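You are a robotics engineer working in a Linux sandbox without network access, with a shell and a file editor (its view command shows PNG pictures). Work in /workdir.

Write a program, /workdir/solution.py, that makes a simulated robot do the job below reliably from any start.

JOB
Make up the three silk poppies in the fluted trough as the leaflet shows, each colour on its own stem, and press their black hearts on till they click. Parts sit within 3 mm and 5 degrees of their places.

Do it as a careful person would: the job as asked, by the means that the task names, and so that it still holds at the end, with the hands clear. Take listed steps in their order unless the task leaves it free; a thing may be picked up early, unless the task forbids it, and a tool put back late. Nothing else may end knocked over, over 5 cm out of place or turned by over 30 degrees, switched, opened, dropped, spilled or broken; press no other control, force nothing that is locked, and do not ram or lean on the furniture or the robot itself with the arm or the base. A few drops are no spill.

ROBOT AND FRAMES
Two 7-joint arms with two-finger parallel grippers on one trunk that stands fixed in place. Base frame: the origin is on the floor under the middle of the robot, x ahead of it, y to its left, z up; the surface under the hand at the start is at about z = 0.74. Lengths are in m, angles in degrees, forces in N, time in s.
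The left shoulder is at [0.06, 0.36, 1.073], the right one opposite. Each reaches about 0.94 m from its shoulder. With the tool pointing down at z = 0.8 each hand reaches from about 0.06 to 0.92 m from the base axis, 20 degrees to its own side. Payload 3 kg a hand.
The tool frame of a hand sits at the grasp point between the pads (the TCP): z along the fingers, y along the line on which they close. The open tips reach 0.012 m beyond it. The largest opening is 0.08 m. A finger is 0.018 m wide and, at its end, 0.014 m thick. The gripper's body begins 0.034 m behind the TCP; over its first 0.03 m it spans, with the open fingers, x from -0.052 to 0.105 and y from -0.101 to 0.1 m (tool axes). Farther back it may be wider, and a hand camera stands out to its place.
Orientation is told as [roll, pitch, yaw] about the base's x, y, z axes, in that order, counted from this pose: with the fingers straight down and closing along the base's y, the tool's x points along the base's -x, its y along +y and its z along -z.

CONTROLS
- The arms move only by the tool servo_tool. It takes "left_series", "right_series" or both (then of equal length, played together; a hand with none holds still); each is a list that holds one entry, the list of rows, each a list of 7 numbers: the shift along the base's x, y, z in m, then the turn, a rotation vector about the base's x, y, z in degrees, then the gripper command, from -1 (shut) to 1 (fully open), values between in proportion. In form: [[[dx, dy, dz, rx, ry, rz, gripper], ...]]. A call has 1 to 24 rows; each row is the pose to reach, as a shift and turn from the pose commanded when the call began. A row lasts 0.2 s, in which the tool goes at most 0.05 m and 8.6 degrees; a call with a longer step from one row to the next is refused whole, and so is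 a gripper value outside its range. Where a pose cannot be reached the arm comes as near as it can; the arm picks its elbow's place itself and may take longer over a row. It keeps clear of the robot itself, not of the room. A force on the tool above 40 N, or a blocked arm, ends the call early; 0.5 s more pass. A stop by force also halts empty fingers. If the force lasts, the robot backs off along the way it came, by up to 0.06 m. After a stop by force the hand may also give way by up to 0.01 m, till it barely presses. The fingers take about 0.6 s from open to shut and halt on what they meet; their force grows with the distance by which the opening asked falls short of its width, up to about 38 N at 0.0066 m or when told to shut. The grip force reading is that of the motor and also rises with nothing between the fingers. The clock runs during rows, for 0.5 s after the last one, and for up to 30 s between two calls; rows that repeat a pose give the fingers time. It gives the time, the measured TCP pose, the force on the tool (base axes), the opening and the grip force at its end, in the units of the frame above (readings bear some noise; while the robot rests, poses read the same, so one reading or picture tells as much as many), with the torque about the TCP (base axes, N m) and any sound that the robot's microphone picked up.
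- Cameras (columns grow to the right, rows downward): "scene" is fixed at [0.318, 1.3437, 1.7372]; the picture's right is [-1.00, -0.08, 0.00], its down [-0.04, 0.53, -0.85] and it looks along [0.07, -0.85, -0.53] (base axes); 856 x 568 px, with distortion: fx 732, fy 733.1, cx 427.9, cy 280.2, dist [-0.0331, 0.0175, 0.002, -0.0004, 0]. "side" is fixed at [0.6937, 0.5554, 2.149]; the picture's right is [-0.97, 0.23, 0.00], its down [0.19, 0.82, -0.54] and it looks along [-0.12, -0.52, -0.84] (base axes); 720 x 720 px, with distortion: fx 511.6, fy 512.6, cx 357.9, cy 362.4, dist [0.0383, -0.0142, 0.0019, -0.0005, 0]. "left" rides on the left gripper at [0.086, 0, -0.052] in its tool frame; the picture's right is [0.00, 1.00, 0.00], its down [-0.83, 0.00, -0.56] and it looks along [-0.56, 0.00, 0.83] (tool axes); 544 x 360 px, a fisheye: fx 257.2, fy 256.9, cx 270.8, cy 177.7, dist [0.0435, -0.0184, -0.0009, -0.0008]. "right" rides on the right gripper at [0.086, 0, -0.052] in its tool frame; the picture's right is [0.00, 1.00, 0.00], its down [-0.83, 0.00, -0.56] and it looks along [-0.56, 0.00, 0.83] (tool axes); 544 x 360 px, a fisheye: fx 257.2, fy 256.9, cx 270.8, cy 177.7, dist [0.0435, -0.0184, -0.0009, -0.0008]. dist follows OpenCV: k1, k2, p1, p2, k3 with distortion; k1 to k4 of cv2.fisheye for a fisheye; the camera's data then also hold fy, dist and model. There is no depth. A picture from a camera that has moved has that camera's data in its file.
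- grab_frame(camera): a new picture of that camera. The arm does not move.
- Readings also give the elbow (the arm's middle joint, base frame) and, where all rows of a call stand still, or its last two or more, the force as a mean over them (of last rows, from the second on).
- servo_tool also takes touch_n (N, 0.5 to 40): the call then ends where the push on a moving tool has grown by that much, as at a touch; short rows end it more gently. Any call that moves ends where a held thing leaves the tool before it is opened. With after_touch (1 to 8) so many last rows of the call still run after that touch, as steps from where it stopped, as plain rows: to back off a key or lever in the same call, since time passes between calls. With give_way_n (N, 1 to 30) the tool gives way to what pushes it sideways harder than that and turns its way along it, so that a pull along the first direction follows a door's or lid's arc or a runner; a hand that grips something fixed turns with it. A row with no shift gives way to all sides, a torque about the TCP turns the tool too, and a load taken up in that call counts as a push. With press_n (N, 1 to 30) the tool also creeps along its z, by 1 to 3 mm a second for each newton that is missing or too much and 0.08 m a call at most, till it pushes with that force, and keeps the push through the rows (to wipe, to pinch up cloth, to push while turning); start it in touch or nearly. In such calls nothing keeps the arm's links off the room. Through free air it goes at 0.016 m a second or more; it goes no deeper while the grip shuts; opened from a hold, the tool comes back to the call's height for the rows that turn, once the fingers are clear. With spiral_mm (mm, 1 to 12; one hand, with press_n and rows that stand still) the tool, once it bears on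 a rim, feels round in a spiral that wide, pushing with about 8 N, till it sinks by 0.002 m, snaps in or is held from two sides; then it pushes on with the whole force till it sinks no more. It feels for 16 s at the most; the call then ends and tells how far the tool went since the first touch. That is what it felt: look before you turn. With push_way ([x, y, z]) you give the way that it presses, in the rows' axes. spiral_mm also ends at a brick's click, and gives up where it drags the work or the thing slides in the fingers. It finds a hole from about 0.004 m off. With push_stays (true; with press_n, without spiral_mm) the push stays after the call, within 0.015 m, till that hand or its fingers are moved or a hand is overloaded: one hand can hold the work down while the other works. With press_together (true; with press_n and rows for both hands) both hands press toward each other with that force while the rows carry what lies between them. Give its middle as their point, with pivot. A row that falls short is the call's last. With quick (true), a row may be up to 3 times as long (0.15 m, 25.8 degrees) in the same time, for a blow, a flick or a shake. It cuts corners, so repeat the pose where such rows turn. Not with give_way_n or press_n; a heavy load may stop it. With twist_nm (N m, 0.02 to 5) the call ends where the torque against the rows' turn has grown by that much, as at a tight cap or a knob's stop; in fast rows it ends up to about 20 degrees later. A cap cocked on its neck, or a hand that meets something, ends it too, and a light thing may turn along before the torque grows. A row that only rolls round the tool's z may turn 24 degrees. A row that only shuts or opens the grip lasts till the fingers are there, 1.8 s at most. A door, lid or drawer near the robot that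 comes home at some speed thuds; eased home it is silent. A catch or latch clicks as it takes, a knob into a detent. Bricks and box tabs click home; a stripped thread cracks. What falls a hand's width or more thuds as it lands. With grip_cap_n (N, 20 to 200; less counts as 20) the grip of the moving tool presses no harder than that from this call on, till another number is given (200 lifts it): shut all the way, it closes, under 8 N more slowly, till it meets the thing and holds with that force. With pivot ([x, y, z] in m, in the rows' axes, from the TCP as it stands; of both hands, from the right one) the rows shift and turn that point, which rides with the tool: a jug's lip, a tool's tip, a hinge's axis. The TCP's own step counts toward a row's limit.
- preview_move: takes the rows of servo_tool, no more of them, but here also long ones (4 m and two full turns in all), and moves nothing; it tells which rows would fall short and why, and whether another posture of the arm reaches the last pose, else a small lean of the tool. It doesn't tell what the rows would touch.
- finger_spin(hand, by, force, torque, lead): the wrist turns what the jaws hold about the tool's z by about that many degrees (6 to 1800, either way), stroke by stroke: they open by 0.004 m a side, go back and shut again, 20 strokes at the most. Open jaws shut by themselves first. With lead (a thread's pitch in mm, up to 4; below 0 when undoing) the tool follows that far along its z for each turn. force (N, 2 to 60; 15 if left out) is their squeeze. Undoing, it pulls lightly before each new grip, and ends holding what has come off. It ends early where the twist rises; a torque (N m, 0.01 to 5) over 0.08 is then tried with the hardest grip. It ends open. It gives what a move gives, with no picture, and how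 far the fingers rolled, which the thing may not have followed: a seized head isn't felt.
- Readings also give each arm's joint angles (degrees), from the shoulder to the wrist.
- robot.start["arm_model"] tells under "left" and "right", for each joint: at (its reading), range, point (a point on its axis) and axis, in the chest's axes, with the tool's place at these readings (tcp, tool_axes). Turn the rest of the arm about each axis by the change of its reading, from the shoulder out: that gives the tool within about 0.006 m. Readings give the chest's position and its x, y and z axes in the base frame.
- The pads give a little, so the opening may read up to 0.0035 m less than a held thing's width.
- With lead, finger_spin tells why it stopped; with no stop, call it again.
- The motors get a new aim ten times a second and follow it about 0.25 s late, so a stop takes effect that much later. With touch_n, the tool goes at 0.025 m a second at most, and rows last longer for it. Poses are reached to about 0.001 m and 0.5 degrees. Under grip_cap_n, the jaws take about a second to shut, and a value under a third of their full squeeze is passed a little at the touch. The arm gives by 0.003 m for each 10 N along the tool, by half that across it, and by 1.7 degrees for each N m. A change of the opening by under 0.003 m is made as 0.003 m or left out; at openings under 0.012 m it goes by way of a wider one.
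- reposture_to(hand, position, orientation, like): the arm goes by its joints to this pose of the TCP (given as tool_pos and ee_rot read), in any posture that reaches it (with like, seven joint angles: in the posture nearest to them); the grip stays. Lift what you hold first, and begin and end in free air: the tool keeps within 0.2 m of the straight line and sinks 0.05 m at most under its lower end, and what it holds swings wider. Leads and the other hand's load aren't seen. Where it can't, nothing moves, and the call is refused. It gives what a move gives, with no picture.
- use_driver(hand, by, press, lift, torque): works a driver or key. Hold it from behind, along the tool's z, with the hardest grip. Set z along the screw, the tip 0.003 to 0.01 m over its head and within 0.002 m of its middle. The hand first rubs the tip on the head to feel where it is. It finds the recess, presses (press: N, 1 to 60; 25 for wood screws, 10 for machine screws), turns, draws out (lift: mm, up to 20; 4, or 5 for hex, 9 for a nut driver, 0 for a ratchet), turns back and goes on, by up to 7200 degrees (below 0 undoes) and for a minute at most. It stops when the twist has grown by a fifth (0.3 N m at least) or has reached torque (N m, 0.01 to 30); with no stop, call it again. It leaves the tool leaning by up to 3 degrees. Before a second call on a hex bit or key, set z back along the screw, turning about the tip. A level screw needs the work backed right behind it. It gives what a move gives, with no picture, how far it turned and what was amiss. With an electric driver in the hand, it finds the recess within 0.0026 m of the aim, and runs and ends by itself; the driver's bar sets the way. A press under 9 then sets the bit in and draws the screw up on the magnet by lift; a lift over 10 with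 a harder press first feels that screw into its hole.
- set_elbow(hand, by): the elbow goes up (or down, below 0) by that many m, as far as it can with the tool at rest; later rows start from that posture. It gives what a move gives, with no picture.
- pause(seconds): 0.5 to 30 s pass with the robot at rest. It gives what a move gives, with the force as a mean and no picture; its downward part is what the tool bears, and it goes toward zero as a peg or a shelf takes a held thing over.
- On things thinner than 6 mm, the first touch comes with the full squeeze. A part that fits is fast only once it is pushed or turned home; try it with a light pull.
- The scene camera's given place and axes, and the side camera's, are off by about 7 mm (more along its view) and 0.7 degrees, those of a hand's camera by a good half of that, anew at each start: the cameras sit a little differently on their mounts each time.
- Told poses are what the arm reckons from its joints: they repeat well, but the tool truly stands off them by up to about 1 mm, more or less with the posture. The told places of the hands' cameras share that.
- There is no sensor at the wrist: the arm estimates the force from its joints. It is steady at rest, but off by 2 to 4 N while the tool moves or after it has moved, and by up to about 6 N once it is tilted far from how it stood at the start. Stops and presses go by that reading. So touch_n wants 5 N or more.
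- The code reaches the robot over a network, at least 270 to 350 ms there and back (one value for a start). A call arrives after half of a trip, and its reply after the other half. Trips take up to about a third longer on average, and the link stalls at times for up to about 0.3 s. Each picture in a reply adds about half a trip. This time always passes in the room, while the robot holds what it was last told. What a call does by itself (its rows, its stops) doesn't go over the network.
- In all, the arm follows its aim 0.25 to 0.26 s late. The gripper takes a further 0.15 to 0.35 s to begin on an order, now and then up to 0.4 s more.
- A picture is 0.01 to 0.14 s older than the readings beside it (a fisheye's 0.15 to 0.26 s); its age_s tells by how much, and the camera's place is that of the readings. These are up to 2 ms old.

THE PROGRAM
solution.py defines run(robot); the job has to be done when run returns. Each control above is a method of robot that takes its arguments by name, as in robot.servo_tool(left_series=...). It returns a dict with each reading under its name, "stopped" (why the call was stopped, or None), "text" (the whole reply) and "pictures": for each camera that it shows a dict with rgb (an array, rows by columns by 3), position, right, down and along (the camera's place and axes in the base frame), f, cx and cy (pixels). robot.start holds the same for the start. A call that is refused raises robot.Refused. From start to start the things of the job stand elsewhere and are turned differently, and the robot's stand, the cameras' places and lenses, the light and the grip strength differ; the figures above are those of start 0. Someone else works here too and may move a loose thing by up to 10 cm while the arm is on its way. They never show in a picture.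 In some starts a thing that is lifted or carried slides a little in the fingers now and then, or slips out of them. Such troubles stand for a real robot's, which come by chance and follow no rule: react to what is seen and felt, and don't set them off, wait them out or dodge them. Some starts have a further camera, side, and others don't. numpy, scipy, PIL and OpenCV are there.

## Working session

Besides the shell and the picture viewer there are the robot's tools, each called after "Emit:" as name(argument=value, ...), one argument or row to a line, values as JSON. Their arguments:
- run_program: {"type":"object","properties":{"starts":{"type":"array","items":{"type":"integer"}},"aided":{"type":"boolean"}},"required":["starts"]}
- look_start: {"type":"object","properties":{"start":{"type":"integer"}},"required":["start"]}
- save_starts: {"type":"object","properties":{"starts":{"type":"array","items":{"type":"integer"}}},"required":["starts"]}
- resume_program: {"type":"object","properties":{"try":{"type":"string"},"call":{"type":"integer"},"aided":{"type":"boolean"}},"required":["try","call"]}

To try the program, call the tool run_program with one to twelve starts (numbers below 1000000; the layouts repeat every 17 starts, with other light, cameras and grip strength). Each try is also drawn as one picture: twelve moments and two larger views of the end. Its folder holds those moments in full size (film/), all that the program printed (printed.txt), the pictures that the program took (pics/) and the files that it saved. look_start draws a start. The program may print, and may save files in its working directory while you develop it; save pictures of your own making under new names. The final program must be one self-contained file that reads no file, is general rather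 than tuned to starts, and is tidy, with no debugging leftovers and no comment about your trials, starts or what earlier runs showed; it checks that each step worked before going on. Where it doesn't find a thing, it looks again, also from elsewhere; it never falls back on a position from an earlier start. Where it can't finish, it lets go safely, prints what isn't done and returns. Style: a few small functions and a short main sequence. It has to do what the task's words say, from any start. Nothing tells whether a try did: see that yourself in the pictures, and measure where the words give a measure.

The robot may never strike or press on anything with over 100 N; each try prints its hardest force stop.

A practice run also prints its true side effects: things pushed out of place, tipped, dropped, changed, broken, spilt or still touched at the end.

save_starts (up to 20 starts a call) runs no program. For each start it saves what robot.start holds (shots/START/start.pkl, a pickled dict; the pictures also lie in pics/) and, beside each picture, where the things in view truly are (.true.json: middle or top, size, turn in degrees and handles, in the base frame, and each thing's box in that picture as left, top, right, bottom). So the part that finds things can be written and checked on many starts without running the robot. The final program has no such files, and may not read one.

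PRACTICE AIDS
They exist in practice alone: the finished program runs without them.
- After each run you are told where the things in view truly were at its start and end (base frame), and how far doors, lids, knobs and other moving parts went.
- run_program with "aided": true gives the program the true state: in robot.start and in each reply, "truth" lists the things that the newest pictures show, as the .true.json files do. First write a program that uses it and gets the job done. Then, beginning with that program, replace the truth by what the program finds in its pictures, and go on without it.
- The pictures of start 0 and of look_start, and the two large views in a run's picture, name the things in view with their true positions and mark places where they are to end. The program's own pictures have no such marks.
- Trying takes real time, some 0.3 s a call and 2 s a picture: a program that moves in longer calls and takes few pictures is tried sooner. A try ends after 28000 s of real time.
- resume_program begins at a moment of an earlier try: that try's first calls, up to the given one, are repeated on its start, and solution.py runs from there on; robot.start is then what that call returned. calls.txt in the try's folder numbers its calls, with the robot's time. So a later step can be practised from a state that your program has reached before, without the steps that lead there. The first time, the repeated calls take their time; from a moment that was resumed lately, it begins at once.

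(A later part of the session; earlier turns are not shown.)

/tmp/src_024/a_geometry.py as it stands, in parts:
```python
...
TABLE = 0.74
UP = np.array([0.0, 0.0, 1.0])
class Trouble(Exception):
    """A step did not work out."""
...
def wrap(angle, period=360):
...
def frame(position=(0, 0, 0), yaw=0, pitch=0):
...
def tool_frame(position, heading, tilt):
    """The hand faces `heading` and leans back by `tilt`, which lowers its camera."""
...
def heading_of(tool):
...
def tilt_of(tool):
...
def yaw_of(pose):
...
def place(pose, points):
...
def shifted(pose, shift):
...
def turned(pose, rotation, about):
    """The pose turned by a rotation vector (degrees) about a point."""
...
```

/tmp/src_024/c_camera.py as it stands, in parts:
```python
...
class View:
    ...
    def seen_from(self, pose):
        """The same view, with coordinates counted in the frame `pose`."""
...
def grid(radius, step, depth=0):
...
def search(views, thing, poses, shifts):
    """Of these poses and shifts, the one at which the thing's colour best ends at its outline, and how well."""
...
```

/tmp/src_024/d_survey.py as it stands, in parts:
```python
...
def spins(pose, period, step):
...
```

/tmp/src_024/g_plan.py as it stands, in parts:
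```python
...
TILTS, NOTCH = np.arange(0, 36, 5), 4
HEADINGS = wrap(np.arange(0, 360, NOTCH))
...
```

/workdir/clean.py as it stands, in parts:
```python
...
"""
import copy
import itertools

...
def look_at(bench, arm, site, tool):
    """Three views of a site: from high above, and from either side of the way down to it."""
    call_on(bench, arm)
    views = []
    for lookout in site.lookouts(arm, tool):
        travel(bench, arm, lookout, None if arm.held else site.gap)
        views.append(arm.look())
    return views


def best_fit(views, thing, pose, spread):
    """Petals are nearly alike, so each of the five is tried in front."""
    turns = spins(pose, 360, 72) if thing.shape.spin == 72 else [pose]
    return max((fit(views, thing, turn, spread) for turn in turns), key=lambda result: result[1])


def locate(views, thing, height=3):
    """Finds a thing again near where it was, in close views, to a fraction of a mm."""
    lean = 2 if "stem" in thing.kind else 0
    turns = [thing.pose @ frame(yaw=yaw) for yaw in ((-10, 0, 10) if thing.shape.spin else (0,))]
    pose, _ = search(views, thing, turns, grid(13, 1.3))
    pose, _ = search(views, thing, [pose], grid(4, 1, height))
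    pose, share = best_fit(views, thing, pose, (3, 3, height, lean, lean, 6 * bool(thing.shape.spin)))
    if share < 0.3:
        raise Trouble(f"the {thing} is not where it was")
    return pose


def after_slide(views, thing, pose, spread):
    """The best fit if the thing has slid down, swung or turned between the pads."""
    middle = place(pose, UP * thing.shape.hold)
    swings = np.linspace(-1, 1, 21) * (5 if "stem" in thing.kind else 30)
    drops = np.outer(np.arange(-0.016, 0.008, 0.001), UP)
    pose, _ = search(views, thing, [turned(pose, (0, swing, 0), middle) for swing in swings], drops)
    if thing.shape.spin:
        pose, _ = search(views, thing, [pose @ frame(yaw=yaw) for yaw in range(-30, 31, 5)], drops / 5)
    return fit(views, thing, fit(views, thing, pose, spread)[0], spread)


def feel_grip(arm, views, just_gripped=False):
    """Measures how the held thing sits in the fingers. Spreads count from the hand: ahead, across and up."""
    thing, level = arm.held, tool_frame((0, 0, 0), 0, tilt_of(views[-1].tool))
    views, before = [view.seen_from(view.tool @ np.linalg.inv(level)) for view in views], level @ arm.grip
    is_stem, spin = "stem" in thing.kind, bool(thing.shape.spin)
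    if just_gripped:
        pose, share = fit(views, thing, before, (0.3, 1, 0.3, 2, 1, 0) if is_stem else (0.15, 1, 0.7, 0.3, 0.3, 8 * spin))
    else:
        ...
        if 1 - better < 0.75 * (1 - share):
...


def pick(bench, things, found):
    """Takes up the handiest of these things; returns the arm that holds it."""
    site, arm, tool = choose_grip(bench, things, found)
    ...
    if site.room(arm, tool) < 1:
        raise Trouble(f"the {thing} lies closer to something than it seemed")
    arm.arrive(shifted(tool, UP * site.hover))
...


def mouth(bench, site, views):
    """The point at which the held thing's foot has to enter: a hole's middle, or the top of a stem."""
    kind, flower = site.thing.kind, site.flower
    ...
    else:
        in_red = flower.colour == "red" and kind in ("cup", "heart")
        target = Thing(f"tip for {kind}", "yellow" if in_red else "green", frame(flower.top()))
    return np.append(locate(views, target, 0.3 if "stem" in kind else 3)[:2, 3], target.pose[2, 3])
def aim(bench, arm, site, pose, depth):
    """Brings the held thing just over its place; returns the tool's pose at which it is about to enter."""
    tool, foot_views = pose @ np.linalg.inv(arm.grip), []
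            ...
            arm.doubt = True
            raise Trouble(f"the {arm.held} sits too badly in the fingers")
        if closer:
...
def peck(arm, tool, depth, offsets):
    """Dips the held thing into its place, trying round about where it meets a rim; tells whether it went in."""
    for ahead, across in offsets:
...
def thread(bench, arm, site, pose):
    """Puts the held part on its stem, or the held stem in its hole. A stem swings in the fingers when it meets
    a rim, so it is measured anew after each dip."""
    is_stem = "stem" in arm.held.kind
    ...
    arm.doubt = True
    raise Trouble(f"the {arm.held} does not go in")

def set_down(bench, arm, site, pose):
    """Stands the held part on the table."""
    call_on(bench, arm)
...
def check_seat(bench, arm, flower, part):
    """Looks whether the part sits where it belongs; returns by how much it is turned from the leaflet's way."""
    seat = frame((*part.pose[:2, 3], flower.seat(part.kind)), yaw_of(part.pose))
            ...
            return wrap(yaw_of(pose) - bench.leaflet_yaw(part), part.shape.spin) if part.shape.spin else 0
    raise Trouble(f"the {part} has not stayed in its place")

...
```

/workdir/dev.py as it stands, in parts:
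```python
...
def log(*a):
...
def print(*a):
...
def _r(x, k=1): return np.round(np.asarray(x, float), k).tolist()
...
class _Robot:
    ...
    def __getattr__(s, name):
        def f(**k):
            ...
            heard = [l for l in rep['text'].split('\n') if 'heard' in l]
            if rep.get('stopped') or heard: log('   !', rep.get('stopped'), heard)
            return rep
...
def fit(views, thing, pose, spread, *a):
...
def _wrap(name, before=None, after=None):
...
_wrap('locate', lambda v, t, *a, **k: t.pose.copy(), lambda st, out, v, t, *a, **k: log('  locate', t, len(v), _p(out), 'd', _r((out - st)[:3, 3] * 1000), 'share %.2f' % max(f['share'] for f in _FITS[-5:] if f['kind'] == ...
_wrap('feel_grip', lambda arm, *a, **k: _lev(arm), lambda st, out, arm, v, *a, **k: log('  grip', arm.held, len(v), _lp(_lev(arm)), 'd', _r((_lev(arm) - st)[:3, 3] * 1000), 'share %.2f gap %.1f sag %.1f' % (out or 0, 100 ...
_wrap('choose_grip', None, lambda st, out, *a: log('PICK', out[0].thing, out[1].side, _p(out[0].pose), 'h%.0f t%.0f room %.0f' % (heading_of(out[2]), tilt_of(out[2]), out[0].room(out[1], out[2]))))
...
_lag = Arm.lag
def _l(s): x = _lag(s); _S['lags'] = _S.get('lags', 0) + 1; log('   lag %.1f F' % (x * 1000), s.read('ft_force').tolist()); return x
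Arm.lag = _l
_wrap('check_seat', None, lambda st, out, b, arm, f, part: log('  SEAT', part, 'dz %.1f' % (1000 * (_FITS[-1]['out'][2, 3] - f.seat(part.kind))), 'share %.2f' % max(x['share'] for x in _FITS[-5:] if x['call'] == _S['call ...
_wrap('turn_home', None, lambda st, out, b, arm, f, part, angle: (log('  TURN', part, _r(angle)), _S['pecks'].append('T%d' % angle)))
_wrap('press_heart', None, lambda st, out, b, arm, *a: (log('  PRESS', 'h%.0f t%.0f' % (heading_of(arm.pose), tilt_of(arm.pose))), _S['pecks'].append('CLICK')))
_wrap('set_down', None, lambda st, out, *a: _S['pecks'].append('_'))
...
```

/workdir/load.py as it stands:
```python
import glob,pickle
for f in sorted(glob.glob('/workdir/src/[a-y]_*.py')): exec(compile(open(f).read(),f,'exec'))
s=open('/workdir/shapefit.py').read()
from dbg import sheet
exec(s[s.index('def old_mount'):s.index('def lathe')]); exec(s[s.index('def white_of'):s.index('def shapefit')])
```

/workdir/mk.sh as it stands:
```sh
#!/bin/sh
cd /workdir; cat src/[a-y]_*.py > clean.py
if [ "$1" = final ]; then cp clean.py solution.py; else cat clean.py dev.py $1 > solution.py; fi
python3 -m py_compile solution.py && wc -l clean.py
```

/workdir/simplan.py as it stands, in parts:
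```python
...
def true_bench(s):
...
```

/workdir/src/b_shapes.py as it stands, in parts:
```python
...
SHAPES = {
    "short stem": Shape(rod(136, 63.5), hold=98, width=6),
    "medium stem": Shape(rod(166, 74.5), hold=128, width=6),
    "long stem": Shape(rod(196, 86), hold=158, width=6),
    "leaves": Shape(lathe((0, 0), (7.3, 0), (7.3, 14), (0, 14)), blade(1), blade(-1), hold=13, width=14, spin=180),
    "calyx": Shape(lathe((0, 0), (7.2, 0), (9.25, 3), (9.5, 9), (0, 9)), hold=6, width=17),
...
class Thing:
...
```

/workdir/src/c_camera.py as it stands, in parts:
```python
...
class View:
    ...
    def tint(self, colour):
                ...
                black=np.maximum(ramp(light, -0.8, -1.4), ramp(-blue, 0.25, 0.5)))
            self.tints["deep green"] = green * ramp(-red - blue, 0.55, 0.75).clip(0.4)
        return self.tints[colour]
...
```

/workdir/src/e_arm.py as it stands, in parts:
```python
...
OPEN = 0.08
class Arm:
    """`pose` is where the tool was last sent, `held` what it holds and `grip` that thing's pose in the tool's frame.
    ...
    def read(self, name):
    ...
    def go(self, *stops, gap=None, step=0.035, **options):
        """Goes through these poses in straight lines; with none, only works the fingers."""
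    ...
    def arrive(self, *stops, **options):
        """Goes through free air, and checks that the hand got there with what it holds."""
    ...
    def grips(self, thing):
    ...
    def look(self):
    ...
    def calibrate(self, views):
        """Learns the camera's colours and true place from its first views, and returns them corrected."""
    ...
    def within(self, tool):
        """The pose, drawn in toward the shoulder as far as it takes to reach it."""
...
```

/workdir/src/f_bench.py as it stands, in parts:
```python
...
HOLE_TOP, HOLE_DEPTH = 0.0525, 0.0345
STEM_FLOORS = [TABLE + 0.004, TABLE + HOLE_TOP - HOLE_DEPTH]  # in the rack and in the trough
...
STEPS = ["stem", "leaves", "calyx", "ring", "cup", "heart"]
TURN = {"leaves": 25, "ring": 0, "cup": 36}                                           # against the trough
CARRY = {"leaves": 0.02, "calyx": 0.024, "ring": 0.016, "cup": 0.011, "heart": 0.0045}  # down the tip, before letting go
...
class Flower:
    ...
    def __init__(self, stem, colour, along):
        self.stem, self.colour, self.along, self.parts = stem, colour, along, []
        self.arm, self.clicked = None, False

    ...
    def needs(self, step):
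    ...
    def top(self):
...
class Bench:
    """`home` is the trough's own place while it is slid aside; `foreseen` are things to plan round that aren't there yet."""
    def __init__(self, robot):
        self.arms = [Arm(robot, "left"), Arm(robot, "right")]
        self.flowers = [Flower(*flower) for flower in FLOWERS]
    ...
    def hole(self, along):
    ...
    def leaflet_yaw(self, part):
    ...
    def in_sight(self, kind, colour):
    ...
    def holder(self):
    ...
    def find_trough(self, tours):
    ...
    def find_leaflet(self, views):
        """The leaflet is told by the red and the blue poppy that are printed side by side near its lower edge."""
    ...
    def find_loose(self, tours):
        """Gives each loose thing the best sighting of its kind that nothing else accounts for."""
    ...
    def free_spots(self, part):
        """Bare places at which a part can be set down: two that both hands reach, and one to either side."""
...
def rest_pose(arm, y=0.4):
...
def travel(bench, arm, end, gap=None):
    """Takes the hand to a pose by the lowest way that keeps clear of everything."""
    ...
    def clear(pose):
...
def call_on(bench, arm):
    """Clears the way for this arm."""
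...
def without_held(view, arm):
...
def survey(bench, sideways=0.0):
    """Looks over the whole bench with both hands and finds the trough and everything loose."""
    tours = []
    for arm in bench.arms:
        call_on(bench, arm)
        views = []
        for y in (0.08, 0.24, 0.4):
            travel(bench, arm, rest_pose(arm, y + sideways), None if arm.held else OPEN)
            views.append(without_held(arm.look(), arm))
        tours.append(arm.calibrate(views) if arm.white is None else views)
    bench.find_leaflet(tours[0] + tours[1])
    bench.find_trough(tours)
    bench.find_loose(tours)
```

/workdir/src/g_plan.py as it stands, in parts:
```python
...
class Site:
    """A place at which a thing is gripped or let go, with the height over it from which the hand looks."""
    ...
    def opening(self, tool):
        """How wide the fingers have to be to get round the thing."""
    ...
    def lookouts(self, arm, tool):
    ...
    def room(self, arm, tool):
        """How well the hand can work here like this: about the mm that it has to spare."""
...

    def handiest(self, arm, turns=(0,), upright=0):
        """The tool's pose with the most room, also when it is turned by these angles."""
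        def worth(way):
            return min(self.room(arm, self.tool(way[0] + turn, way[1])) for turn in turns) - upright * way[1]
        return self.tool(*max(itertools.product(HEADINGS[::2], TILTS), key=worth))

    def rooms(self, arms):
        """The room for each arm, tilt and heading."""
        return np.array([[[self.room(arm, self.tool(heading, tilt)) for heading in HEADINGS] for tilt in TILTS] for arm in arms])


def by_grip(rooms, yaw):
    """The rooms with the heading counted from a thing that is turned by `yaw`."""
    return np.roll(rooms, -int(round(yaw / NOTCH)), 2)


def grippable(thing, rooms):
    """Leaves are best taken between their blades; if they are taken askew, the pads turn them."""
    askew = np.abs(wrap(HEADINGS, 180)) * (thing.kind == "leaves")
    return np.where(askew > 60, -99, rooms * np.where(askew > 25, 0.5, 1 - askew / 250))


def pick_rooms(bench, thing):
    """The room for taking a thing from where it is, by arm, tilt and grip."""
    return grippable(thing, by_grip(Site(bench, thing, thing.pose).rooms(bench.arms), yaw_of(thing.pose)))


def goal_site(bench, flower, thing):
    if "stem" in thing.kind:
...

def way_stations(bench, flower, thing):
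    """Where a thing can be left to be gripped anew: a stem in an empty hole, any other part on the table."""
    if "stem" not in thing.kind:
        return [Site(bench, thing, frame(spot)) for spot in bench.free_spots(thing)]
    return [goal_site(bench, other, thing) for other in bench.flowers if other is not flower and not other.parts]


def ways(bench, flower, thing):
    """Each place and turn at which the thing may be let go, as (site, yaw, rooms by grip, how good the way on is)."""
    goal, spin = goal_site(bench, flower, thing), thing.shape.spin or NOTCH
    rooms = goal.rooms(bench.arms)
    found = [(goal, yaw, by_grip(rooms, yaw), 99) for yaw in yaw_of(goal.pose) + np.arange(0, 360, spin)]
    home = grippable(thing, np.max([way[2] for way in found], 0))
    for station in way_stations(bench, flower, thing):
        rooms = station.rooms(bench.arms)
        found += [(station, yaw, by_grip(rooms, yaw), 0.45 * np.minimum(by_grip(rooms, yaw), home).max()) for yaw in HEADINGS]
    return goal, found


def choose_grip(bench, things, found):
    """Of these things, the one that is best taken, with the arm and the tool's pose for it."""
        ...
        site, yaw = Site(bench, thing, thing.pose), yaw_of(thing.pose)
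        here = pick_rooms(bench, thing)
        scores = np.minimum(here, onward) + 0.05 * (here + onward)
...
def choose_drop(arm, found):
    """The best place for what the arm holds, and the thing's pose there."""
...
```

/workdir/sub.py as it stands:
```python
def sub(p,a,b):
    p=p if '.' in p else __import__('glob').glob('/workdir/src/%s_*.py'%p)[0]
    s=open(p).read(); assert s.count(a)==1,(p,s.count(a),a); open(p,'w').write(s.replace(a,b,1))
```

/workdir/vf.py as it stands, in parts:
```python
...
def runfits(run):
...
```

```bash
cd /workdir && cat > src/h_work.py <<'E'


# ---------------------------------------------------------------- taking and placing

PECKS = [(0, 0), (1.2, 0), (-1.2, 0), (0.6, 1), (-0.6, -1), (-0.6, 1), (0.6, -1), (2.4, 0), (-2.4, 0),
         (1.8, 1), (-1.8, 1), (-1.8, -1), (1.8, -1), (3.6, 0), (-3.6, 0)]  # ahead and across, in mm


def look_at(bench, arm, site, tool):
    """Three views of a site: from high above, and from either side of the way down to it."""
    call_on(bench, arm)
    views = []
    for lookout in site.lookouts(arm, tool):
        travel(bench, arm, lookout, None if arm.held else site.opening(tool))
        views.append(arm.look())
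    return views


def best_fit(views, thing, pose, spread):
    """Petals are nearly alike, so each of the five is tried in front."""
    turns = spins(pose, 360, 72) if thing.shape.spin == 72 else [pose]
    return max((fit(views, thing, turn, spread) for turn in turns), key=lambda result: result[1])


def locate(views, thing, height=3, least=0.4):
    """Finds a thing again near where it was, in close views, to a fraction of a mm."""
    lean = 2 if "stem" in thing.kind else 0
    turns = [thing.pose @ frame(yaw=yaw) for yaw in ((-10, 0, 10) if thing.shape.spin else (0,))]
    pose, _ = search(views, thing, turns, grid(13, 1.3))
    pose, _ = search(views, thing, [pose], grid(4, 1, height))
    pose, share = best_fit(views, thing, pose, (3, 3, height, lean, lean, 6 * bool(thing.shape.spin)))
    if share < least:
        raise Trouble(f"the {thing} is not where it was")
    return pose


def best_turn(views, thing, pose, shifts):
    """The pads may turn a thing by up to half the way from one firm grip to the next."""
    return search(views, thing, [pose @ frame(yaw=yaw) for yaw in np.linspace(-0.25, 0.25, 19) * thing.shape.spin], shifts)[0]


def after_slide(views, thing, pose, spread):
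    """The best fit if the thing has slid down, swung or turned between the pads."""
    middle = place(pose, UP * thing.shape.hold)
    swings = np.linspace(-1, 1, 21) * (5 if "stem" in thing.kind else 30)
    drops = np.outer(np.arange(-0.016, 0.0021, 0.001), UP)
    pose, _ = search(views, thing, [turned(pose, (0, swing, 0), middle) for swing in swings], drops)
    pose = best_turn(views, thing, pose, drops / 5) if thing.shape.spin else pose
    return fit(views, thing, fit(views, thing, pose, spread)[0], spread)


def feel_grip(arm, views, just_gripped=False):
    """Measures how the held thing sits in the fingers. Spreads count from the hand: ahead, across and up."""
    thing, level = arm.held, tool_frame((0, 0, 0), 0, tilt_of(views[-1].tool))
    views = [view.seen_from(view.tool @ np.linalg.inv(level)) for view in views if abs(view.gap - views[-1].gap) < 0.0004]
    before, is_stem, spin = level @ arm.grip, "stem" in thing.kind, bool(thing.shape.spin)
    if just_gripped:
        spread = (0.3, 1, 0.3, 2, 1, 0) if is_stem else (0.15, 1, 0.7, 0.3, 0.3, 8 * spin)
        pose, share = fit(views, thing, before, spread)
        other, better = fit(views, thing, best_turn(views, thing, before, grid(0, 1)), spread) if spin else (pose, share)
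    else:
        pose, share = fit(views, thing, before, (0.3, 0.3, 0.3, 1, 3, 0) if is_stem else (0.03, 0.3, 0.7, 0.3, 0.2, 2 * spin))
        other, better = after_slide(views, thing, before, (1, 0.3, 2, 1, 6, 0) if is_stem else (0.6, 0.3, 3, 0.5, 4, 4 * spin))
    if 1 - better < 0.75 * (1 - share):
        pose, share = other, better
    if is_stem and not just_gripped:
        pose, _ = fit(views[:1], Thing("foot", "deep green"), pose, (2, 0.3, 0, 0, 0, 0), (3, 2, 1.5))
    arm.grip = np.linalg.inv(level) @ pose
    return share


def close_on(arm, site, tool, force):
    """Goes down to a thing from over it and grips it."""
    arm.arrive(shifted(tool, UP * site.hover), gap=site.opening(tool))
    arm.arrive(shifted(tool, UP * 0.006), tool, step=0.012)
    arm.go(gap=0, grip_cap_n=force)
    if abs(arm.read("finger_gap") - site.thing.shape.width) > 0.005:
        raise Trouble(f"the fingers did not close on the {site.thing}")


def open_and_rise(arm, rise, by=0.014):
    arm.go(gap=arm.read("finger_gap") + by)
    arm.arrive(shifted(arm.pose, UP * rise), step=0.015)


def pick(bench, things, found):
    """Takes up the handiest of these things; returns the arm that holds it."""
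    for _ in range(3):
        site, arm, tool = choose_grip(bench, things, found)
        thing = site.thing
        seen = locate(look_at(bench, arm, site, tool), thing)
        floor = min(STEM_FLOORS, key=lambda height: abs(height - seen[2, 3])) if "stem" in thing.kind else TABLE
        thing.pose = shifted(seen, UP * (floor - seen[2, 3]))
        site = Site(bench, thing, thing.pose)
        tool = site.tool(heading_of(tool), tilt_of(tool))
        if site.room(arm, tool) > 1:
            break
    else:
        raise Trouble(f"the {thing} lies closer to something than it seemed")
    close_on(arm, site, tool, 20 if thing.shape.spin else 200)
    view = arm.look()
    arm.held, arm.grip, arm.doubt = thing, np.linalg.inv(view.tool) @ seen, False
    arm.grip[1, 3] -= place(arm.grip, UP * thing.shape.hold)[1]
    feel_grip(arm, [view], just_gripped=True)
    arm.sag = (view.tool @ arm.grip)[2, 3] - floor
    arm.arrive(shifted(arm.pose, UP * site.hover), step=0.015)
    return arm


def mouth(bench, site, views):
    """The point at which the held thing's foot has to enter: a hole's middle, or the top of a stem."""
    kind, flower = site.thing.kind, site.flower
    if "stem" in kind:
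        target = Thing("eyelet", "white", frame(bench.hole(flower.along)))
    else:
        in_red = flower.colour == "red" and kind in ("cup", "heart")
        target = Thing(f"tip for {kind}", "yellow" if in_red else "deep green", frame(flower.top()))
    return np.append(locate(views, target, 0.3 if "stem" in kind else 3, 0.25)[:2, 3], target.pose[2, 3])


def aim(bench, arm, site, pose, depth):
    """Brings the held thing just over its place; returns the tool's pose at which it is about to enter."""
    tool, foot_views = pose @ np.linalg.inv(arm.grip), []
    if "stem" in arm.held.kind:  # its foot shows only against the table, not against the foam
        call_on(bench, arm)
        travel(bench, arm, arm.within(shifted(tool, bench.trough.pose[:3, :3] @ (0, -0.085, site.hover))))
        foot_views.append(arm.look())
    views = look_at(bench, arm, site, tool)
    for closer in (True, False):
        share = feel_grip(arm, foot_views + views)
        entry = mouth(bench, site, [without_held(view, arm) for view in views]) + UP * arm.sag
        tool = frame(entry, yaw_of(pose)) @ np.linalg.inv(arm.grip)
        if share < 0.2 or site.room(arm, shifted(tool, -UP * depth)) < 1:
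            arm.doubt = True
            raise Trouble(f"the {arm.held} sits too badly in the fingers")
        if closer:
            arm.arrive(shifted(tool, UP * (site.hover - depth)), shifted(tool, UP * 0.008), step=0.02)
            views.append(arm.look())
    return tool


def peck(arm, tool, depth, offsets):
    """Dips the held thing into its place, trying round about where it meets a rim; tells whether it went in."""
    for ahead, across in offsets:
        start = shifted(tool, frame(yaw=heading_of(tool))[:3, :3] @ (ahead, across, 0) / 1000)
        arm.arrive(shifted(start, UP * 0.004))
        arm.go(shifted(start, -UP * 0.0045), step=0.004)
        lag = arm.lag()
        if lag < 0.0022 and depth > 0.005:
            arm.go(shifted(start, -UP * depth), step=0.005, touch_n=9)
        if lag < 0.0022 and start[2, 3] - arm.pose[2, 3] > depth / 2:
            return True
        arm.go(shifted(start, UP * (0.004 if lag < 0.007 else 0.016)))
        if lag > 0.007:
            break
    return False


def thread(bench, arm, site, pose):
    """Puts the held part on its stem, or the held stem in its hole. A stem swings in the fingers when it meets
    a rim, so it is measured anew after each dip."""
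    is_stem = "stem" in arm.held.kind
    depth = HOLE_DEPTH - 0.001 if is_stem else CARRY[arm.held.kind]
    for offsets in [[offset] for offset in PECKS[:9]] if is_stem else [PECKS[:3], PECKS[:9], PECKS]:
        if peck(arm, aim(bench, arm, site, pose, depth), depth, offsets):
            return
    arm.doubt = True
    raise Trouble(f"the {arm.held} does not go in")


def set_down(bench, arm, site, pose):
    """Stands the held part on the table."""
    call_on(bench, arm)
    travel(bench, arm, shifted(pose @ np.linalg.inv(arm.grip), UP * site.hover))
    feel_grip(arm, [arm.look()])
    tool = shifted(pose @ np.linalg.inv(arm.grip), UP * (arm.sag + 0.0005))
    arm.go(shifted(tool, UP * 0.015), tool, step=0.005, touch_n=9)


def put(bench, arm, found):
    """Leaves what the arm holds at the best of these places; returns that site."""
    site, pose = choose_drop(arm, found)
    (thread if site.flower else set_down)(bench, arm, site, pose)
    thing, arm.held = arm.held, None
    thing.pose = shifted(arm.pose @ arm.grip, -UP * arm.sag)
    open_and_rise(arm, site.hover, 0.007 if thing.kind == "heart" else 0.014)
    return site


# ---------------------------------------------------------------- checking and finishing

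def check_seat(bench, arm, flower, part):
    """Looks whether the part sits where it belongs; returns by how much it is turned from the leaflet's way."""
    seat = frame((*part.pose[:2, 3], flower.seat(part.kind)), yaw_of(part.pose))
    model, proud = (Thing("crown", "yellow"), 0.003) if part.kind == "heart" else (part, 0)
    for side, height in ((0, 0.055), (25, 0.09), (-25, 0.03)):
        heading = yaw_of(bench.trough.pose) + 90 + side * arm.sign
        front = place(seat, UP * part.shape.hold) + frame(yaw=heading)[:3, :3] @ (-0.1, 0, height)
        travel(bench, arm, arm.within(tool_frame(front, heading, 15)), OPEN)
        views = [arm.look()]
        pose, _ = search(views, model, spins(shifted(seat, UP * proud), model.shape.spin, 6), grid(1, 1, 8))
        pose, share = best_fit(views, model, pose, (0.7, 0.7, 3, 1, 1, 5 * bool(model.shape.spin)))
        if share > 0.3 and abs(pose[2, 3] - seat[2, 3] - proud) < 0.005 + proud:
            part.pose = frame(seat[:3, 3], yaw_of(pose))
            return wrap(yaw_of(pose) - bench.leaflet_yaw(part), part.shape.spin) if part.shape.spin else 0
    raise Trouble(f"the {part} has not stayed in its place")


def turn_home(bench, arm, flower, part, angle):
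    """Turns a part on its stem, in the grip that brought it. Leaves lie too low for that and are turned with the stem."""
    handle = flower.parts[0] if part.kind == "leaves" else part
    site = Site(bench, handle, frame((*part.pose[:2, 3], handle.pose[2, 3]), yaw_of(part.pose)), skip=flower.parts, flower=flower)
    before = part.pose @ np.linalg.inv(arm.grip)
    tool = site.tool(heading_of(before), tilt_of(before)) if handle is part else site.handiest(arm, (0, angle))
    travel(bench, arm, shifted(tool, UP * site.hover), site.opening(tool))
    close_on(arm, site, tool, 20)
    arm.go(turned(tool, UP * angle, site.pose[:3, 3]))
    open_and_rise(arm, site.hover)


def find_heart(bench, arm, flower):
    """Where the heart truly is; returns its site and a pose in which the hand can grip it."""
    heart = flower.parts[-1]
    site = Site(bench, heart, heart.pose, skip=flower.parts, flower=flower)
    tool = site.handiest(arm, upright=0.5)
    heart.pose[:2, 3] = locate(look_at(bench, arm, site, tool), Thing("crown", "yellow", heart.pose), least=0.25)[:2, 3]
    return site, site.tool(heading_of(tool), tilt_of(tool))


def press_heart(bench, arm, flower):
    """Presses the heart home with the edge of the shut fingertips, a few newtons at a time, till it clicks."""
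    heart = flower.parts[-1]
    tool = Site(bench, heart, heart.pose, skip=flower.parts, flower=flower).handiest(arm, upright=0.5)
    tool[:3, 3] = place(heart.pose, UP * heart.shape.height) - tool[:3, :3] @ (np.interp(tilt_of(tool), (0, 10), (0, 0.007)), 0, 0.012)
    call_on(bench, arm)
    travel(bench, arm, shifted(tool, UP * 0.04))
    arm.arrive(shifted(tool, UP * 0.035), gap=0, grip_cap_n=200)
    arm.arrive(shifted(tool, UP * 0.012), step=0.01)
    rest, heard = arm.read("ft_force")[2], ""
    for depth in np.arange(-0.003, 0.025, 0.003):
        arm.go(shifted(tool, -UP * depth), step=0.004)
        heard += arm.reply["text"]
        if "snap" in heard or arm.read("ft_force")[2] - rest > 30:
            break
    arm.go(shifted(tool, UP * 0.04), step=0.01)
    flower.clicked = "snap" in heard + arm.reply["text"]


def stand_straight(bench, arm, flower):
    """A stem has play in its hole and may be left leaning; it is stood up again by its heart."""
    for _ in range(3):
        site, tool = find_heart(bench, arm, flower)
        back = (flower.parts[0].pose - site.pose)[:3, 3] * [1, 1, 0]
        if np.linalg.norm(back) < 0.004:
            return
        close_on(arm, site, tool, 20)
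        arm.go(shifted(tool, back), step=0.003)
        open_and_rise(arm, site.hover, 0.007)
        site.thing.pose = shifted(site.pose, back)
    print(f"The {flower} still leans a little.")
E
cat > src/j_job.py <<'E'


# ---------------------------------------------------------------- the job

def lift_clear(bench):
    """Frees the hands after a mishap and lifts them a little."""
    for arm in bench.arms:
        if arm.held and not arm.grips(arm.held):
            arm.held = None
        if not arm.held and arm.gap == 0:
            arm.go(gap=arm.read("finger_gap") + 0.014)
        if arm.pose[2, 3] < 1:
            arm.go(arm.within(shifted(arm.pose, UP * 0.05)), step=0.015)


def persist(bench, name, action, *arguments):
    """Tries an action till it works, looking the bench over again after each mishap."""
    for attempt in range(9):
        try:
            if attempt:
                lift_clear(bench)
                survey(bench, 0.04 * (attempt % 3 - 1))
            return action(bench, *arguments)
        except (Trouble, bench.robot.Refused) as trouble:
            print(f"{name}: {trouble}")
    raise Trouble(name)


def carry(bench, flower, step):
    """Takes the flower's next part one leg of its way: to its place, or to where it can be gripped better."""
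    arm = bench.holder()
    things = [arm.held] if arm else bench.in_sight(*flower.needs(step))
    goal, found = ways(bench, flower, things[0])
    arm = arm or pick(bench, things, found)
    part = arm.held
    if put(bench, arm, [way for way in found if not (arm.doubt and way[0] is goal)] or found) is goal:
        flower.arm, flower.askew = arm, check_seat(bench, arm, flower, part)
        bench.loose.remove(part)
        flower.parts.append(part)


def mount(bench, flower, step):
    """Brings a part to its place and sets it the way that the leaflet shows."""
    for _ in range(5):
        if len(flower.parts) <= STEPS.index(step):
            carry(bench, flower, step)
    if len(flower.parts) <= STEPS.index(step):
        raise Trouble("no grip will do")
    for _ in range(4):
        if abs(flower.askew) > (2 if step == "leaves" else 3.2):
            turn_home(bench, flower.arm, flower, flower.parts[-1], -flower.askew)
            flower.askew = check_seat(bench, flower.arm, flower, flower.parts[-1])


def finish(bench, flower):
    """Clicks the heart on and leaves the poppy upright."""
    for _ in range(3):
        if not flower.clicked:
            press_heart(bench, flower.arm, flower)
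            stand_straight(bench, flower.arm, flower)
    if not flower.clicked:
        print(f"Not done: the heart of the {flower} has not clicked.")


def withdraw(bench):
    """Leaves nothing in the hands and takes them clear."""
    if arm := bench.holder():
        put(bench, arm, ways_aside(bench, arm.held, bench.stations(arm.held)))
    for arm in bench.arms:
        travel(bench, arm, rest_pose(arm))


def run(robot):
    bench = Bench(robot)
    try:
        persist(bench, "looking over the bench", survey)
        for step, flower in itertools.product(STEPS, bench.flowers):
            persist(bench, f"the {step} of the {flower}", mount, flower, step)
            if step == "heart":
                persist(bench, f"pressing the heart of the {flower}", finish, flower)
    except Trouble as trouble:
        print(f"Not done: {trouble}, and what comes after it.")
    with contextlib.suppress(Trouble):
        persist(bench, "taking the hands clear", withdraw)
E
python3 - <<'E'
from sub import sub
sub('a','import copy\n','import contextlib\nimport copy\n')
sub('f','self.arm, self.clicked = None, False','self.arm, self.askew, self.clicked = None, 0, False')
sub('f','self.arms = [Arm(robot, "left"), Arm(robot, "right")]','self.robot, self.arms = robot, [Arm(robot, "left"), Arm(robot, "right")]')
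sub('f','''    """Looks over the whole bench with both hands and finds the trough and everything loose."""
    tours = []
    for arm in bench.arms:
        call_on(bench, arm)
        views = []
        for y in (0.08, 0.24, 0.4):
            travel(bench, arm, rest_pose(arm, y + sideways), None if arm.held else OPEN)
            views.append(without_held(arm.look(), arm))
        tours.append(arm.calibrate(views) if arm.white is None else views)
    bench.find_leaflet(tours[0] + tours[1])
    bench.find_trough(tours)
    bench.find_loose(tours)''','''    """Looks over the bench with the hands that are free: for the trough and, with both, for everything else."""
    tours = []
    for arm in [arm for arm in bench.arms if not arm.held]:
        call_on(bench, arm)
        views = []
        for y in (0.08, 0.24, 0.4):
            travel(bench, arm, rest_pose(arm, y + sideways), OPEN)
            views.append(arm.look())
        tours.append(arm.calibrate(views) if arm.white is None else views)
    bench.find_trough(tours)
    if len(tours) == 2:
        bench.find_leaflet(tours[0] + tours[1])
        bench.find_loose(tours)''')
sub('g','''    """Leaves are best taken between their blades; if they are taken askew, the pads turn them."""
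    askew = np.abs(wrap(HEADINGS, 180)) * (thing.kind == "leaves")
    return np.where(askew > 60, -99, rooms * np.where(askew > 25, 0.5, 1 - askew / 250))''','''    """The rooms, less for grips in which the pads would turn the thing: leaves are best taken between their blades,
    petals where they are narrowest."""
    if thing.shape.spin == 72:
        return rooms * (1 - np.abs(wrap(HEADINGS, 36)) / 50)
    askew = np.abs(wrap(HEADINGS, 180)) * (thing.kind == "leaves")
    return np.where(askew > 60, -99, rooms * np.where(askew > 25, 0.5, 1 - askew / 250))''')
sub('g','''def way_stations(bench, flower, thing):
    """Where a thing can be left to be gripped anew: a stem in an empty hole, any other part on the table."""
    if "stem" not in thing.kind:
        return [Site(bench, thing, frame(spot)) for spot in bench.free_spots(thing)]
    return [goal_site(bench, other, thing) for other in bench.flowers if other is not flower and not other.parts]


def ways(bench, flower, thing):
    """Each place and turn at which the thing may be let go, as (site, yaw, rooms by grip, how good the way on is)."""
    goal, spin = goal_site(bench, flower, thing), thing.shape.spin or NOTCH
    rooms = goal.rooms(bench.arms)
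    found = [(goal, yaw, by_grip(rooms, yaw), 99) for yaw in yaw_of(goal.pose) + np.arange(0, 360, spin)]
    home = grippable(thing, np.max([way[2] for way in found], 0))
    for station in way_stations(bench, flower, thing):
        rooms = station.rooms(bench.arms)
        found += [(station, yaw, by_grip(rooms, yaw), 0.45 * np.minimum(by_grip(rooms, yaw), home).max()) for yaw in HEADINGS]
    return goal, found
''','''def ways_aside(bench, thing, stations=None, onward=24):
    """Ways to leave the thing at these sites, or on the bare table; `onward` is the room, by grip, for the leg after."""
    found, onward = [], grippable(thing, onward)
    for station in [Site(bench, thing, frame(spot)) for spot in bench.free_spots(thing)] if stations is None else stations:
        rooms = station.rooms(bench.arms)
        found += [(station, yaw, by_grip(rooms, yaw), 0.45 * np.minimum(by_grip(rooms, yaw), onward).max()) for yaw in HEADINGS]
    return found


def ways(bench, flower, thing):
    """Each place and turn at which the thing may be let go, as (site, yaw, rooms by grip, how good the way on is).
    To be gripped anew, a stem can be left in an empty hole, and any other part on the table."""
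    goal, spin = goal_site(bench, flower, thing), thing.shape.spin or NOTCH
    rooms, holes = goal.rooms(bench.arms), None
    found = [(goal, yaw, by_grip(rooms, yaw), 99) for yaw in yaw_of(goal.pose) + np.arange(0, 360, spin)]
    if "stem" in thing.kind:
        holes = [goal_site(bench, other, thing) for other in bench.flowers if other is not flower and not other.parts]
    return goal, found + ways_aside(bench, thing, holes, np.max([way[2] for way in found], 0))
''')
sub('j','ways_aside(bench, arm.held, bench.stations(arm.held))','ways_aside(bench, arm.held)')
sub('dev.py',"_wrap('press_heart', None, lambda st, out, b, arm, *a: (log('  PRESS', 'h%.0f t%.0f' % (heading_of(arm.pose), tilt_of(arm.pose))), _S['pecks'].append('CLICK')))",
"""_wrap('press_heart', None, lambda st, out, b, arm, f: (log('  PRESS', f.clicked, 'h%.0f t%.0f' % (heading_of(arm.pose), tilt_of(arm.pose))), _S['pecks'].append('CLICK' if f.clicked else 'NOCLICK')))
_wrap('find_heart', None, lambda st, out, b, arm, f: (log('  LEAN', f, d := _r(1000 * (f.parts[-1].pose - f.parts[0].pose)[:2, 3])), _S['pecks'].append('L%.0f' % np.hypot(*d))))""")
sub('dev.py',"if rep.get('stopped') or heard: log('   !', rep.get('stopped'), heard)","if rep.get('stopped') or heard: log('   !', rep.get('stopped'), heard, rep.get('left_ft_force'), rep.get('right_ft_force'))\n            if name == 'set_elbow': log('   elbow', k['hand'])")
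E
./mk.sh && cat > t7.py <<'E'
from vf import *
# replay just_gripped fits with the new yaw search
for run in sys.argv[1:]:
    F,name=runfits(run); out=''
    for i,f in enumerate(F):
        if f['who']=='feel_grip' and len(f['views'])==1 and SHAPES[f['kind']].spin and f['spread'][0]==0.15:
            v=f['get'](); T=Thing(f['kind'],f['colour']); p,s=fit(v,T,f['pose'],f['spread']); q,b=fit(v,T,best_turn(v,T,f['pose'],grid(0,1)),f['spread'])
            out+=' | %s %.0f %.2f %.0f %.2f%s'%(f['kind'][:2],wrap(yaw_of(p)-yaw_of(f['pose'])),s,wrap(yaw_of(q)-yaw_of(f['pose'])),b,'*'*int(1-b<0.75*(1-s)))
    print(run,out)
E
OMP_NUM_THREADS=1 python3 t7.py 024_start1 024_start3 024_start6 024_start7
```

```text
1215 clean.py
024_start1  | le -1 0.73 -1 0.73 | le 1 0.70 1 0.70 | le 3 0.75 3 0.75 | le 0 0.68 0 0.68 | ri 1 0.71 1 0.71 | ri 0 0.61 0 0.63 | ri -0 0.76 -0 0.76 | ri 1 0.66 1 0.66 | cu 0 0.68 0 0.68 | cu 1 0.71 1 0.70 | cu 3 0.67 2 0.69
024_start3  | le -0 0.80 -0 0.80 | le 1 0.41 1 0.41 | le 0 0.76 0 0.76 | ri -1 0.59 -1 0.59 | ri -0 0.60 -0 0.60 | ri 1 0.76 1 0.76 | cu -1 0.59 3 0.52 | cu 0 0.64 0 0.62 | cu 0 0.63 0 0.63
024_start6  | le 0 0.74 0 0.74 | le -0 0.56 -0 0.56 | le 1 0.40 38 0.35 | le 1 0.44 -35 0.50 | ri 1 0.53 1 0.53 | ri 1 0.57 1 0.57 | ri -1 0.44 -1 0.44 | ri -0 0.51 -0 0.51 | cu -0 0.51 0 0.53 | cu -1 0.61 -1 0.61 | cu 1 0.56 0 0.56 | cu 1 0.70 1 0.70
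024_start7  | le 1 0.65 1 0.65 | le -8 0.59 -9 0.70* | le -0 0.83 -0 0.83 | ri 0 0.68 0 0.68 | ri 1 0.65 1 0.65 | ri 1 0.76 1 0.76 | ri -1 0.52 -1 0.52 | cu -2 0.69 -2 0.69 | cu 0 0.71 0 0.71 | cu 0 0.60 0 0.60 | cu -1 0.65 -1 0.65
```

```bash
cd /workdir && python3 - <<'E'
from sub import sub
s=open('src/h_work.py').read()
a=s.index('def turn_home'); b=s.index('def press_heart'); c=s.index('def stand_straight')
s=s[:a]+'''def site_on(bench, flower, part):
    return Site(bench, part, part.pose, skip=flower.parts, flower=flower)


def nudge(bench, arm, site, angle=0, shift=0):
    """Grips a part of a poppy and turns or shifts it a little."""
    tool = site.handiest(arm)
    call_on(bench, arm)
    travel(bench, arm, shifted(tool, UP * site.hover), site.opening(tool))
    close_on(arm, site, tool, 20)
    arm.go(shifted(turned(tool, UP * angle, site.pose[:3, 3]), shift), step=0.003)
    open_and_rise(arm, site.hover)


'''+s[b:c]+'''def find_lean(bench, arm, flower):
    """Finds the heart again, and the poppy's head with it; returns how far it stands from over the stem's foot."""
    heart = flower.parts[-1]
    site = site_on(bench, flower, heart)
    seen = locate(look_at(bench, arm, site, site.handiest(arm)), Thing("crown", "yellow", heart.pose), least=0.25)
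    for part in flower.parts[2:]:
        part.pose[:2, 3] = seen[:2, 3]
    return (seen - flower.parts[0].pose)[:3, 3] * [1, 1, 0]
'''
s=s.replace('''    tool = Site(bench, heart, heart.pose, skip=flower.parts, flower=flower).handiest(arm, upright=0.5)''','''    tool = site_on(bench, flower, heart).handiest(arm, upright=0.5)''')
open('src/h_work.py','w').write(s)
sub('g','''    def handiest(self, arm, turns=(0,), upright=0):
        """The tool's pose with the most room, also when it is turned by these angles."""
        def worth(way):
            return min(self.room(arm, self.tool(way[0] + turn, way[1])) for turn in turns) - upright * way[1]
        return self.tool(*max(itertools.product(HEADINGS[::2], TILTS), key=worth))

''','')
sub('g','''for tilt in TILTS] for arm in arms])
''','''for tilt in TILTS] for arm in arms])

    def grips(self, arms):
        """The room for taking the thing from here, by arm, tilt and grip."""
        return grippable(self.thing, by_grip(self.rooms(arms), yaw_of(self.pose)))

    def handiest(self, arm, upright=0):
        scores = self.grips([arm])[0] - upright * TILTS[:, None]
        tilt, grip = np.unravel_index(scores.argmax(), scores.shape)
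        return self.tool(HEADINGS[grip] + yaw_of(self.pose), TILTS[tilt])
''')
sub('g','''def pick_rooms(bench, thing):
    """The room for taking a thing from where it is, by arm, tilt and grip."""
    return grippable(thing, by_grip(Site(bench, thing, thing.pose).rooms(bench.arms), yaw_of(thing.pose)))


''','')
sub('g','here = pick_rooms(bench, thing)','here = site.grips(bench.arms)')
sub('j','''    for _ in range(4):
        if abs(flower.askew) > (2 if step == "leaves" else 3.2):
            turn_home(bench, flower.arm, flower, flower.parts[-1], -flower.askew)
''','''    handle, allowed = (flower.parts[0], 2) if step == "leaves" else (flower.parts[-1], 3.2)  # leaves turn with the stem
    for _ in range(4):
        if abs(flower.askew) > allowed:
            nudge(bench, flower.arm, site_on(bench, flower, handle), angle=-flower.askew)
''')
sub('j','''    for _ in range(3):
        if not flower.clicked:
            press_heart(bench, flower.arm, flower)
            stand_straight(bench, flower.arm, flower)
    if not flower.clicked:
        print(f"Not done: the heart of the {flower} has not clicked.")
''','''    for _ in range(4):
        if not flower.clicked:
            press_heart(bench, flower.arm, flower)
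        lean = find_lean(bench, flower.arm, flower)
        if np.linalg.norm(lean) > 0.004:
            nudge(bench, flower.arm, site_on(bench, flower, flower.parts[-2]), shift=-lean)
            lean = find_lean(bench, flower.arm, flower)
        if flower.clicked and np.linalg.norm(lean) <= 0.004:
            return
    print(f"Not done: the {flower}", "leans in its hole." if flower.clicked else "has a heart that has not clicked.")
''')
sub('j','''"""Clicks the heart on and leaves the poppy upright."""''','''"""Clicks the heart on. The stem has play in its hole; if that leaves it leaning, it is stood up by the cup."""''')
sub('dev.py',"_wrap('turn_home', None, lambda st, out, b, arm, f, part, angle: (log('  TURN', part, _r(angle)), _S['pecks'].append('T%d' % angle)))","_wrap('nudge', None, lambda st, out, b, arm, site, angle=0, shift=0: (log('  NUDGE', site.thing, _r(angle), _r(1000 * shift), 'h%.0f t%.0f' % (heading_of(arm.pose), tilt_of(arm.pose))), _S['pecks'].append('T%d' % angle if angle else 'S')))")
sub('dev.py',"_wrap('find_heart', None, lambda st, out, b, arm, f: (log('  LEAN', f, d := _r(1000 * (f.parts[-1].pose - f.parts[0].pose)[:2, 3]))","_wrap('find_lean', None, lambda st, out, b, arm, f: (log('  LEAN', f, d := _r(1000 * out[:2]))")
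E
./mk.sh; OMP_NUM_THREADS=1 timeout 500 python3 simplan.py 3
```

```text
1207 clean.py
3 302  | st l18,22 l24,24 l24,23 | le l24,23 l22,23 l22,23 | ca l24,23 l24,24 l24,23 | ri r22,22 r24,24 r21,16 | cu r23,22 r22,23 r22,14
```

```bash
cd /workdir && ./mk.sh && cat > t8.py <<'E'
from simplan import *
import cProfile,pstats
b=true_bench(3); th=[t for t in b.loose if t.kind=='ring'][0]
s=Site(b,th,frame((0.64,0.06,TABLE))); print(len(s.points))
t=time.time(); r=s.rooms(b.arms); print(time.time()-t,(r>0).sum(),r.size); pickle.dump(r,open('/tmp/r.pkl','wb'))
cProfile.run('s.rooms(b.arms)','/tmp/p'); pstats.Stats('/tmp/p').sort_stats('cumtime').print_stats(12)
E
OMP_NUM_THREADS=1 python3 t8.py | cut -c1-150 | grep -v '^$'; cat runs/024_start{1,3}/printed.txt | grep calls | cut -c1-60
```

```text
1207 clean.py
4234
4.93014669418335 775 2340
Wed Dec 30 02:44:08 2026    /tmp/p
         1537897 function calls (1532347 primitive calls) in 5.520 seconds
   Ordered by: cumulative time
   List reduced from 96 to 12 due to restriction <12>
   ncalls  tottime  percall  cumtime  percall filename:lineno(function)
        1    0.000    0.000    5.520    5.520 {built-in method builtins.exec}
        1    0.000    0.000    5.519    5.519 <string>:1(<module>)
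        1    0.008    0.008    5.519    5.519 /workdir/src/g_plan.py:44(rooms)
     2340    0.026    0.000    5.340    0.002 /workdir/src/g_plan.py:34(room)
13440/7890    0.009    0.000    4.399    0.001 {built-in method builtins.min}
     7400    0.009    0.000    4.393    0.001 /workdir/src/g_plan.py:40(<genexpr>)
     5550    1.946    0.000    4.384    0.001 /workdir/src/e_arm.py:121(clearance)
    72454    1.667    0.000    1.667    0.000 {method 'reduce' of 'numpy.ufunc' objects}
     5550    0.005    0.000    0.714    0.000 {method 'sum' of 'numpy.ndarray' objects}
     1850    0.019    0.000    0.562    0.000 /workdir/src/g_plan.py:30(lookouts)
calls 979 sim 1693.3 real 2108 me meX me(1.2,0) lo sh _ le l
calls 834 sim 1469.5 real 1794 me loX loX loX lo(2.4,0) shX 
```

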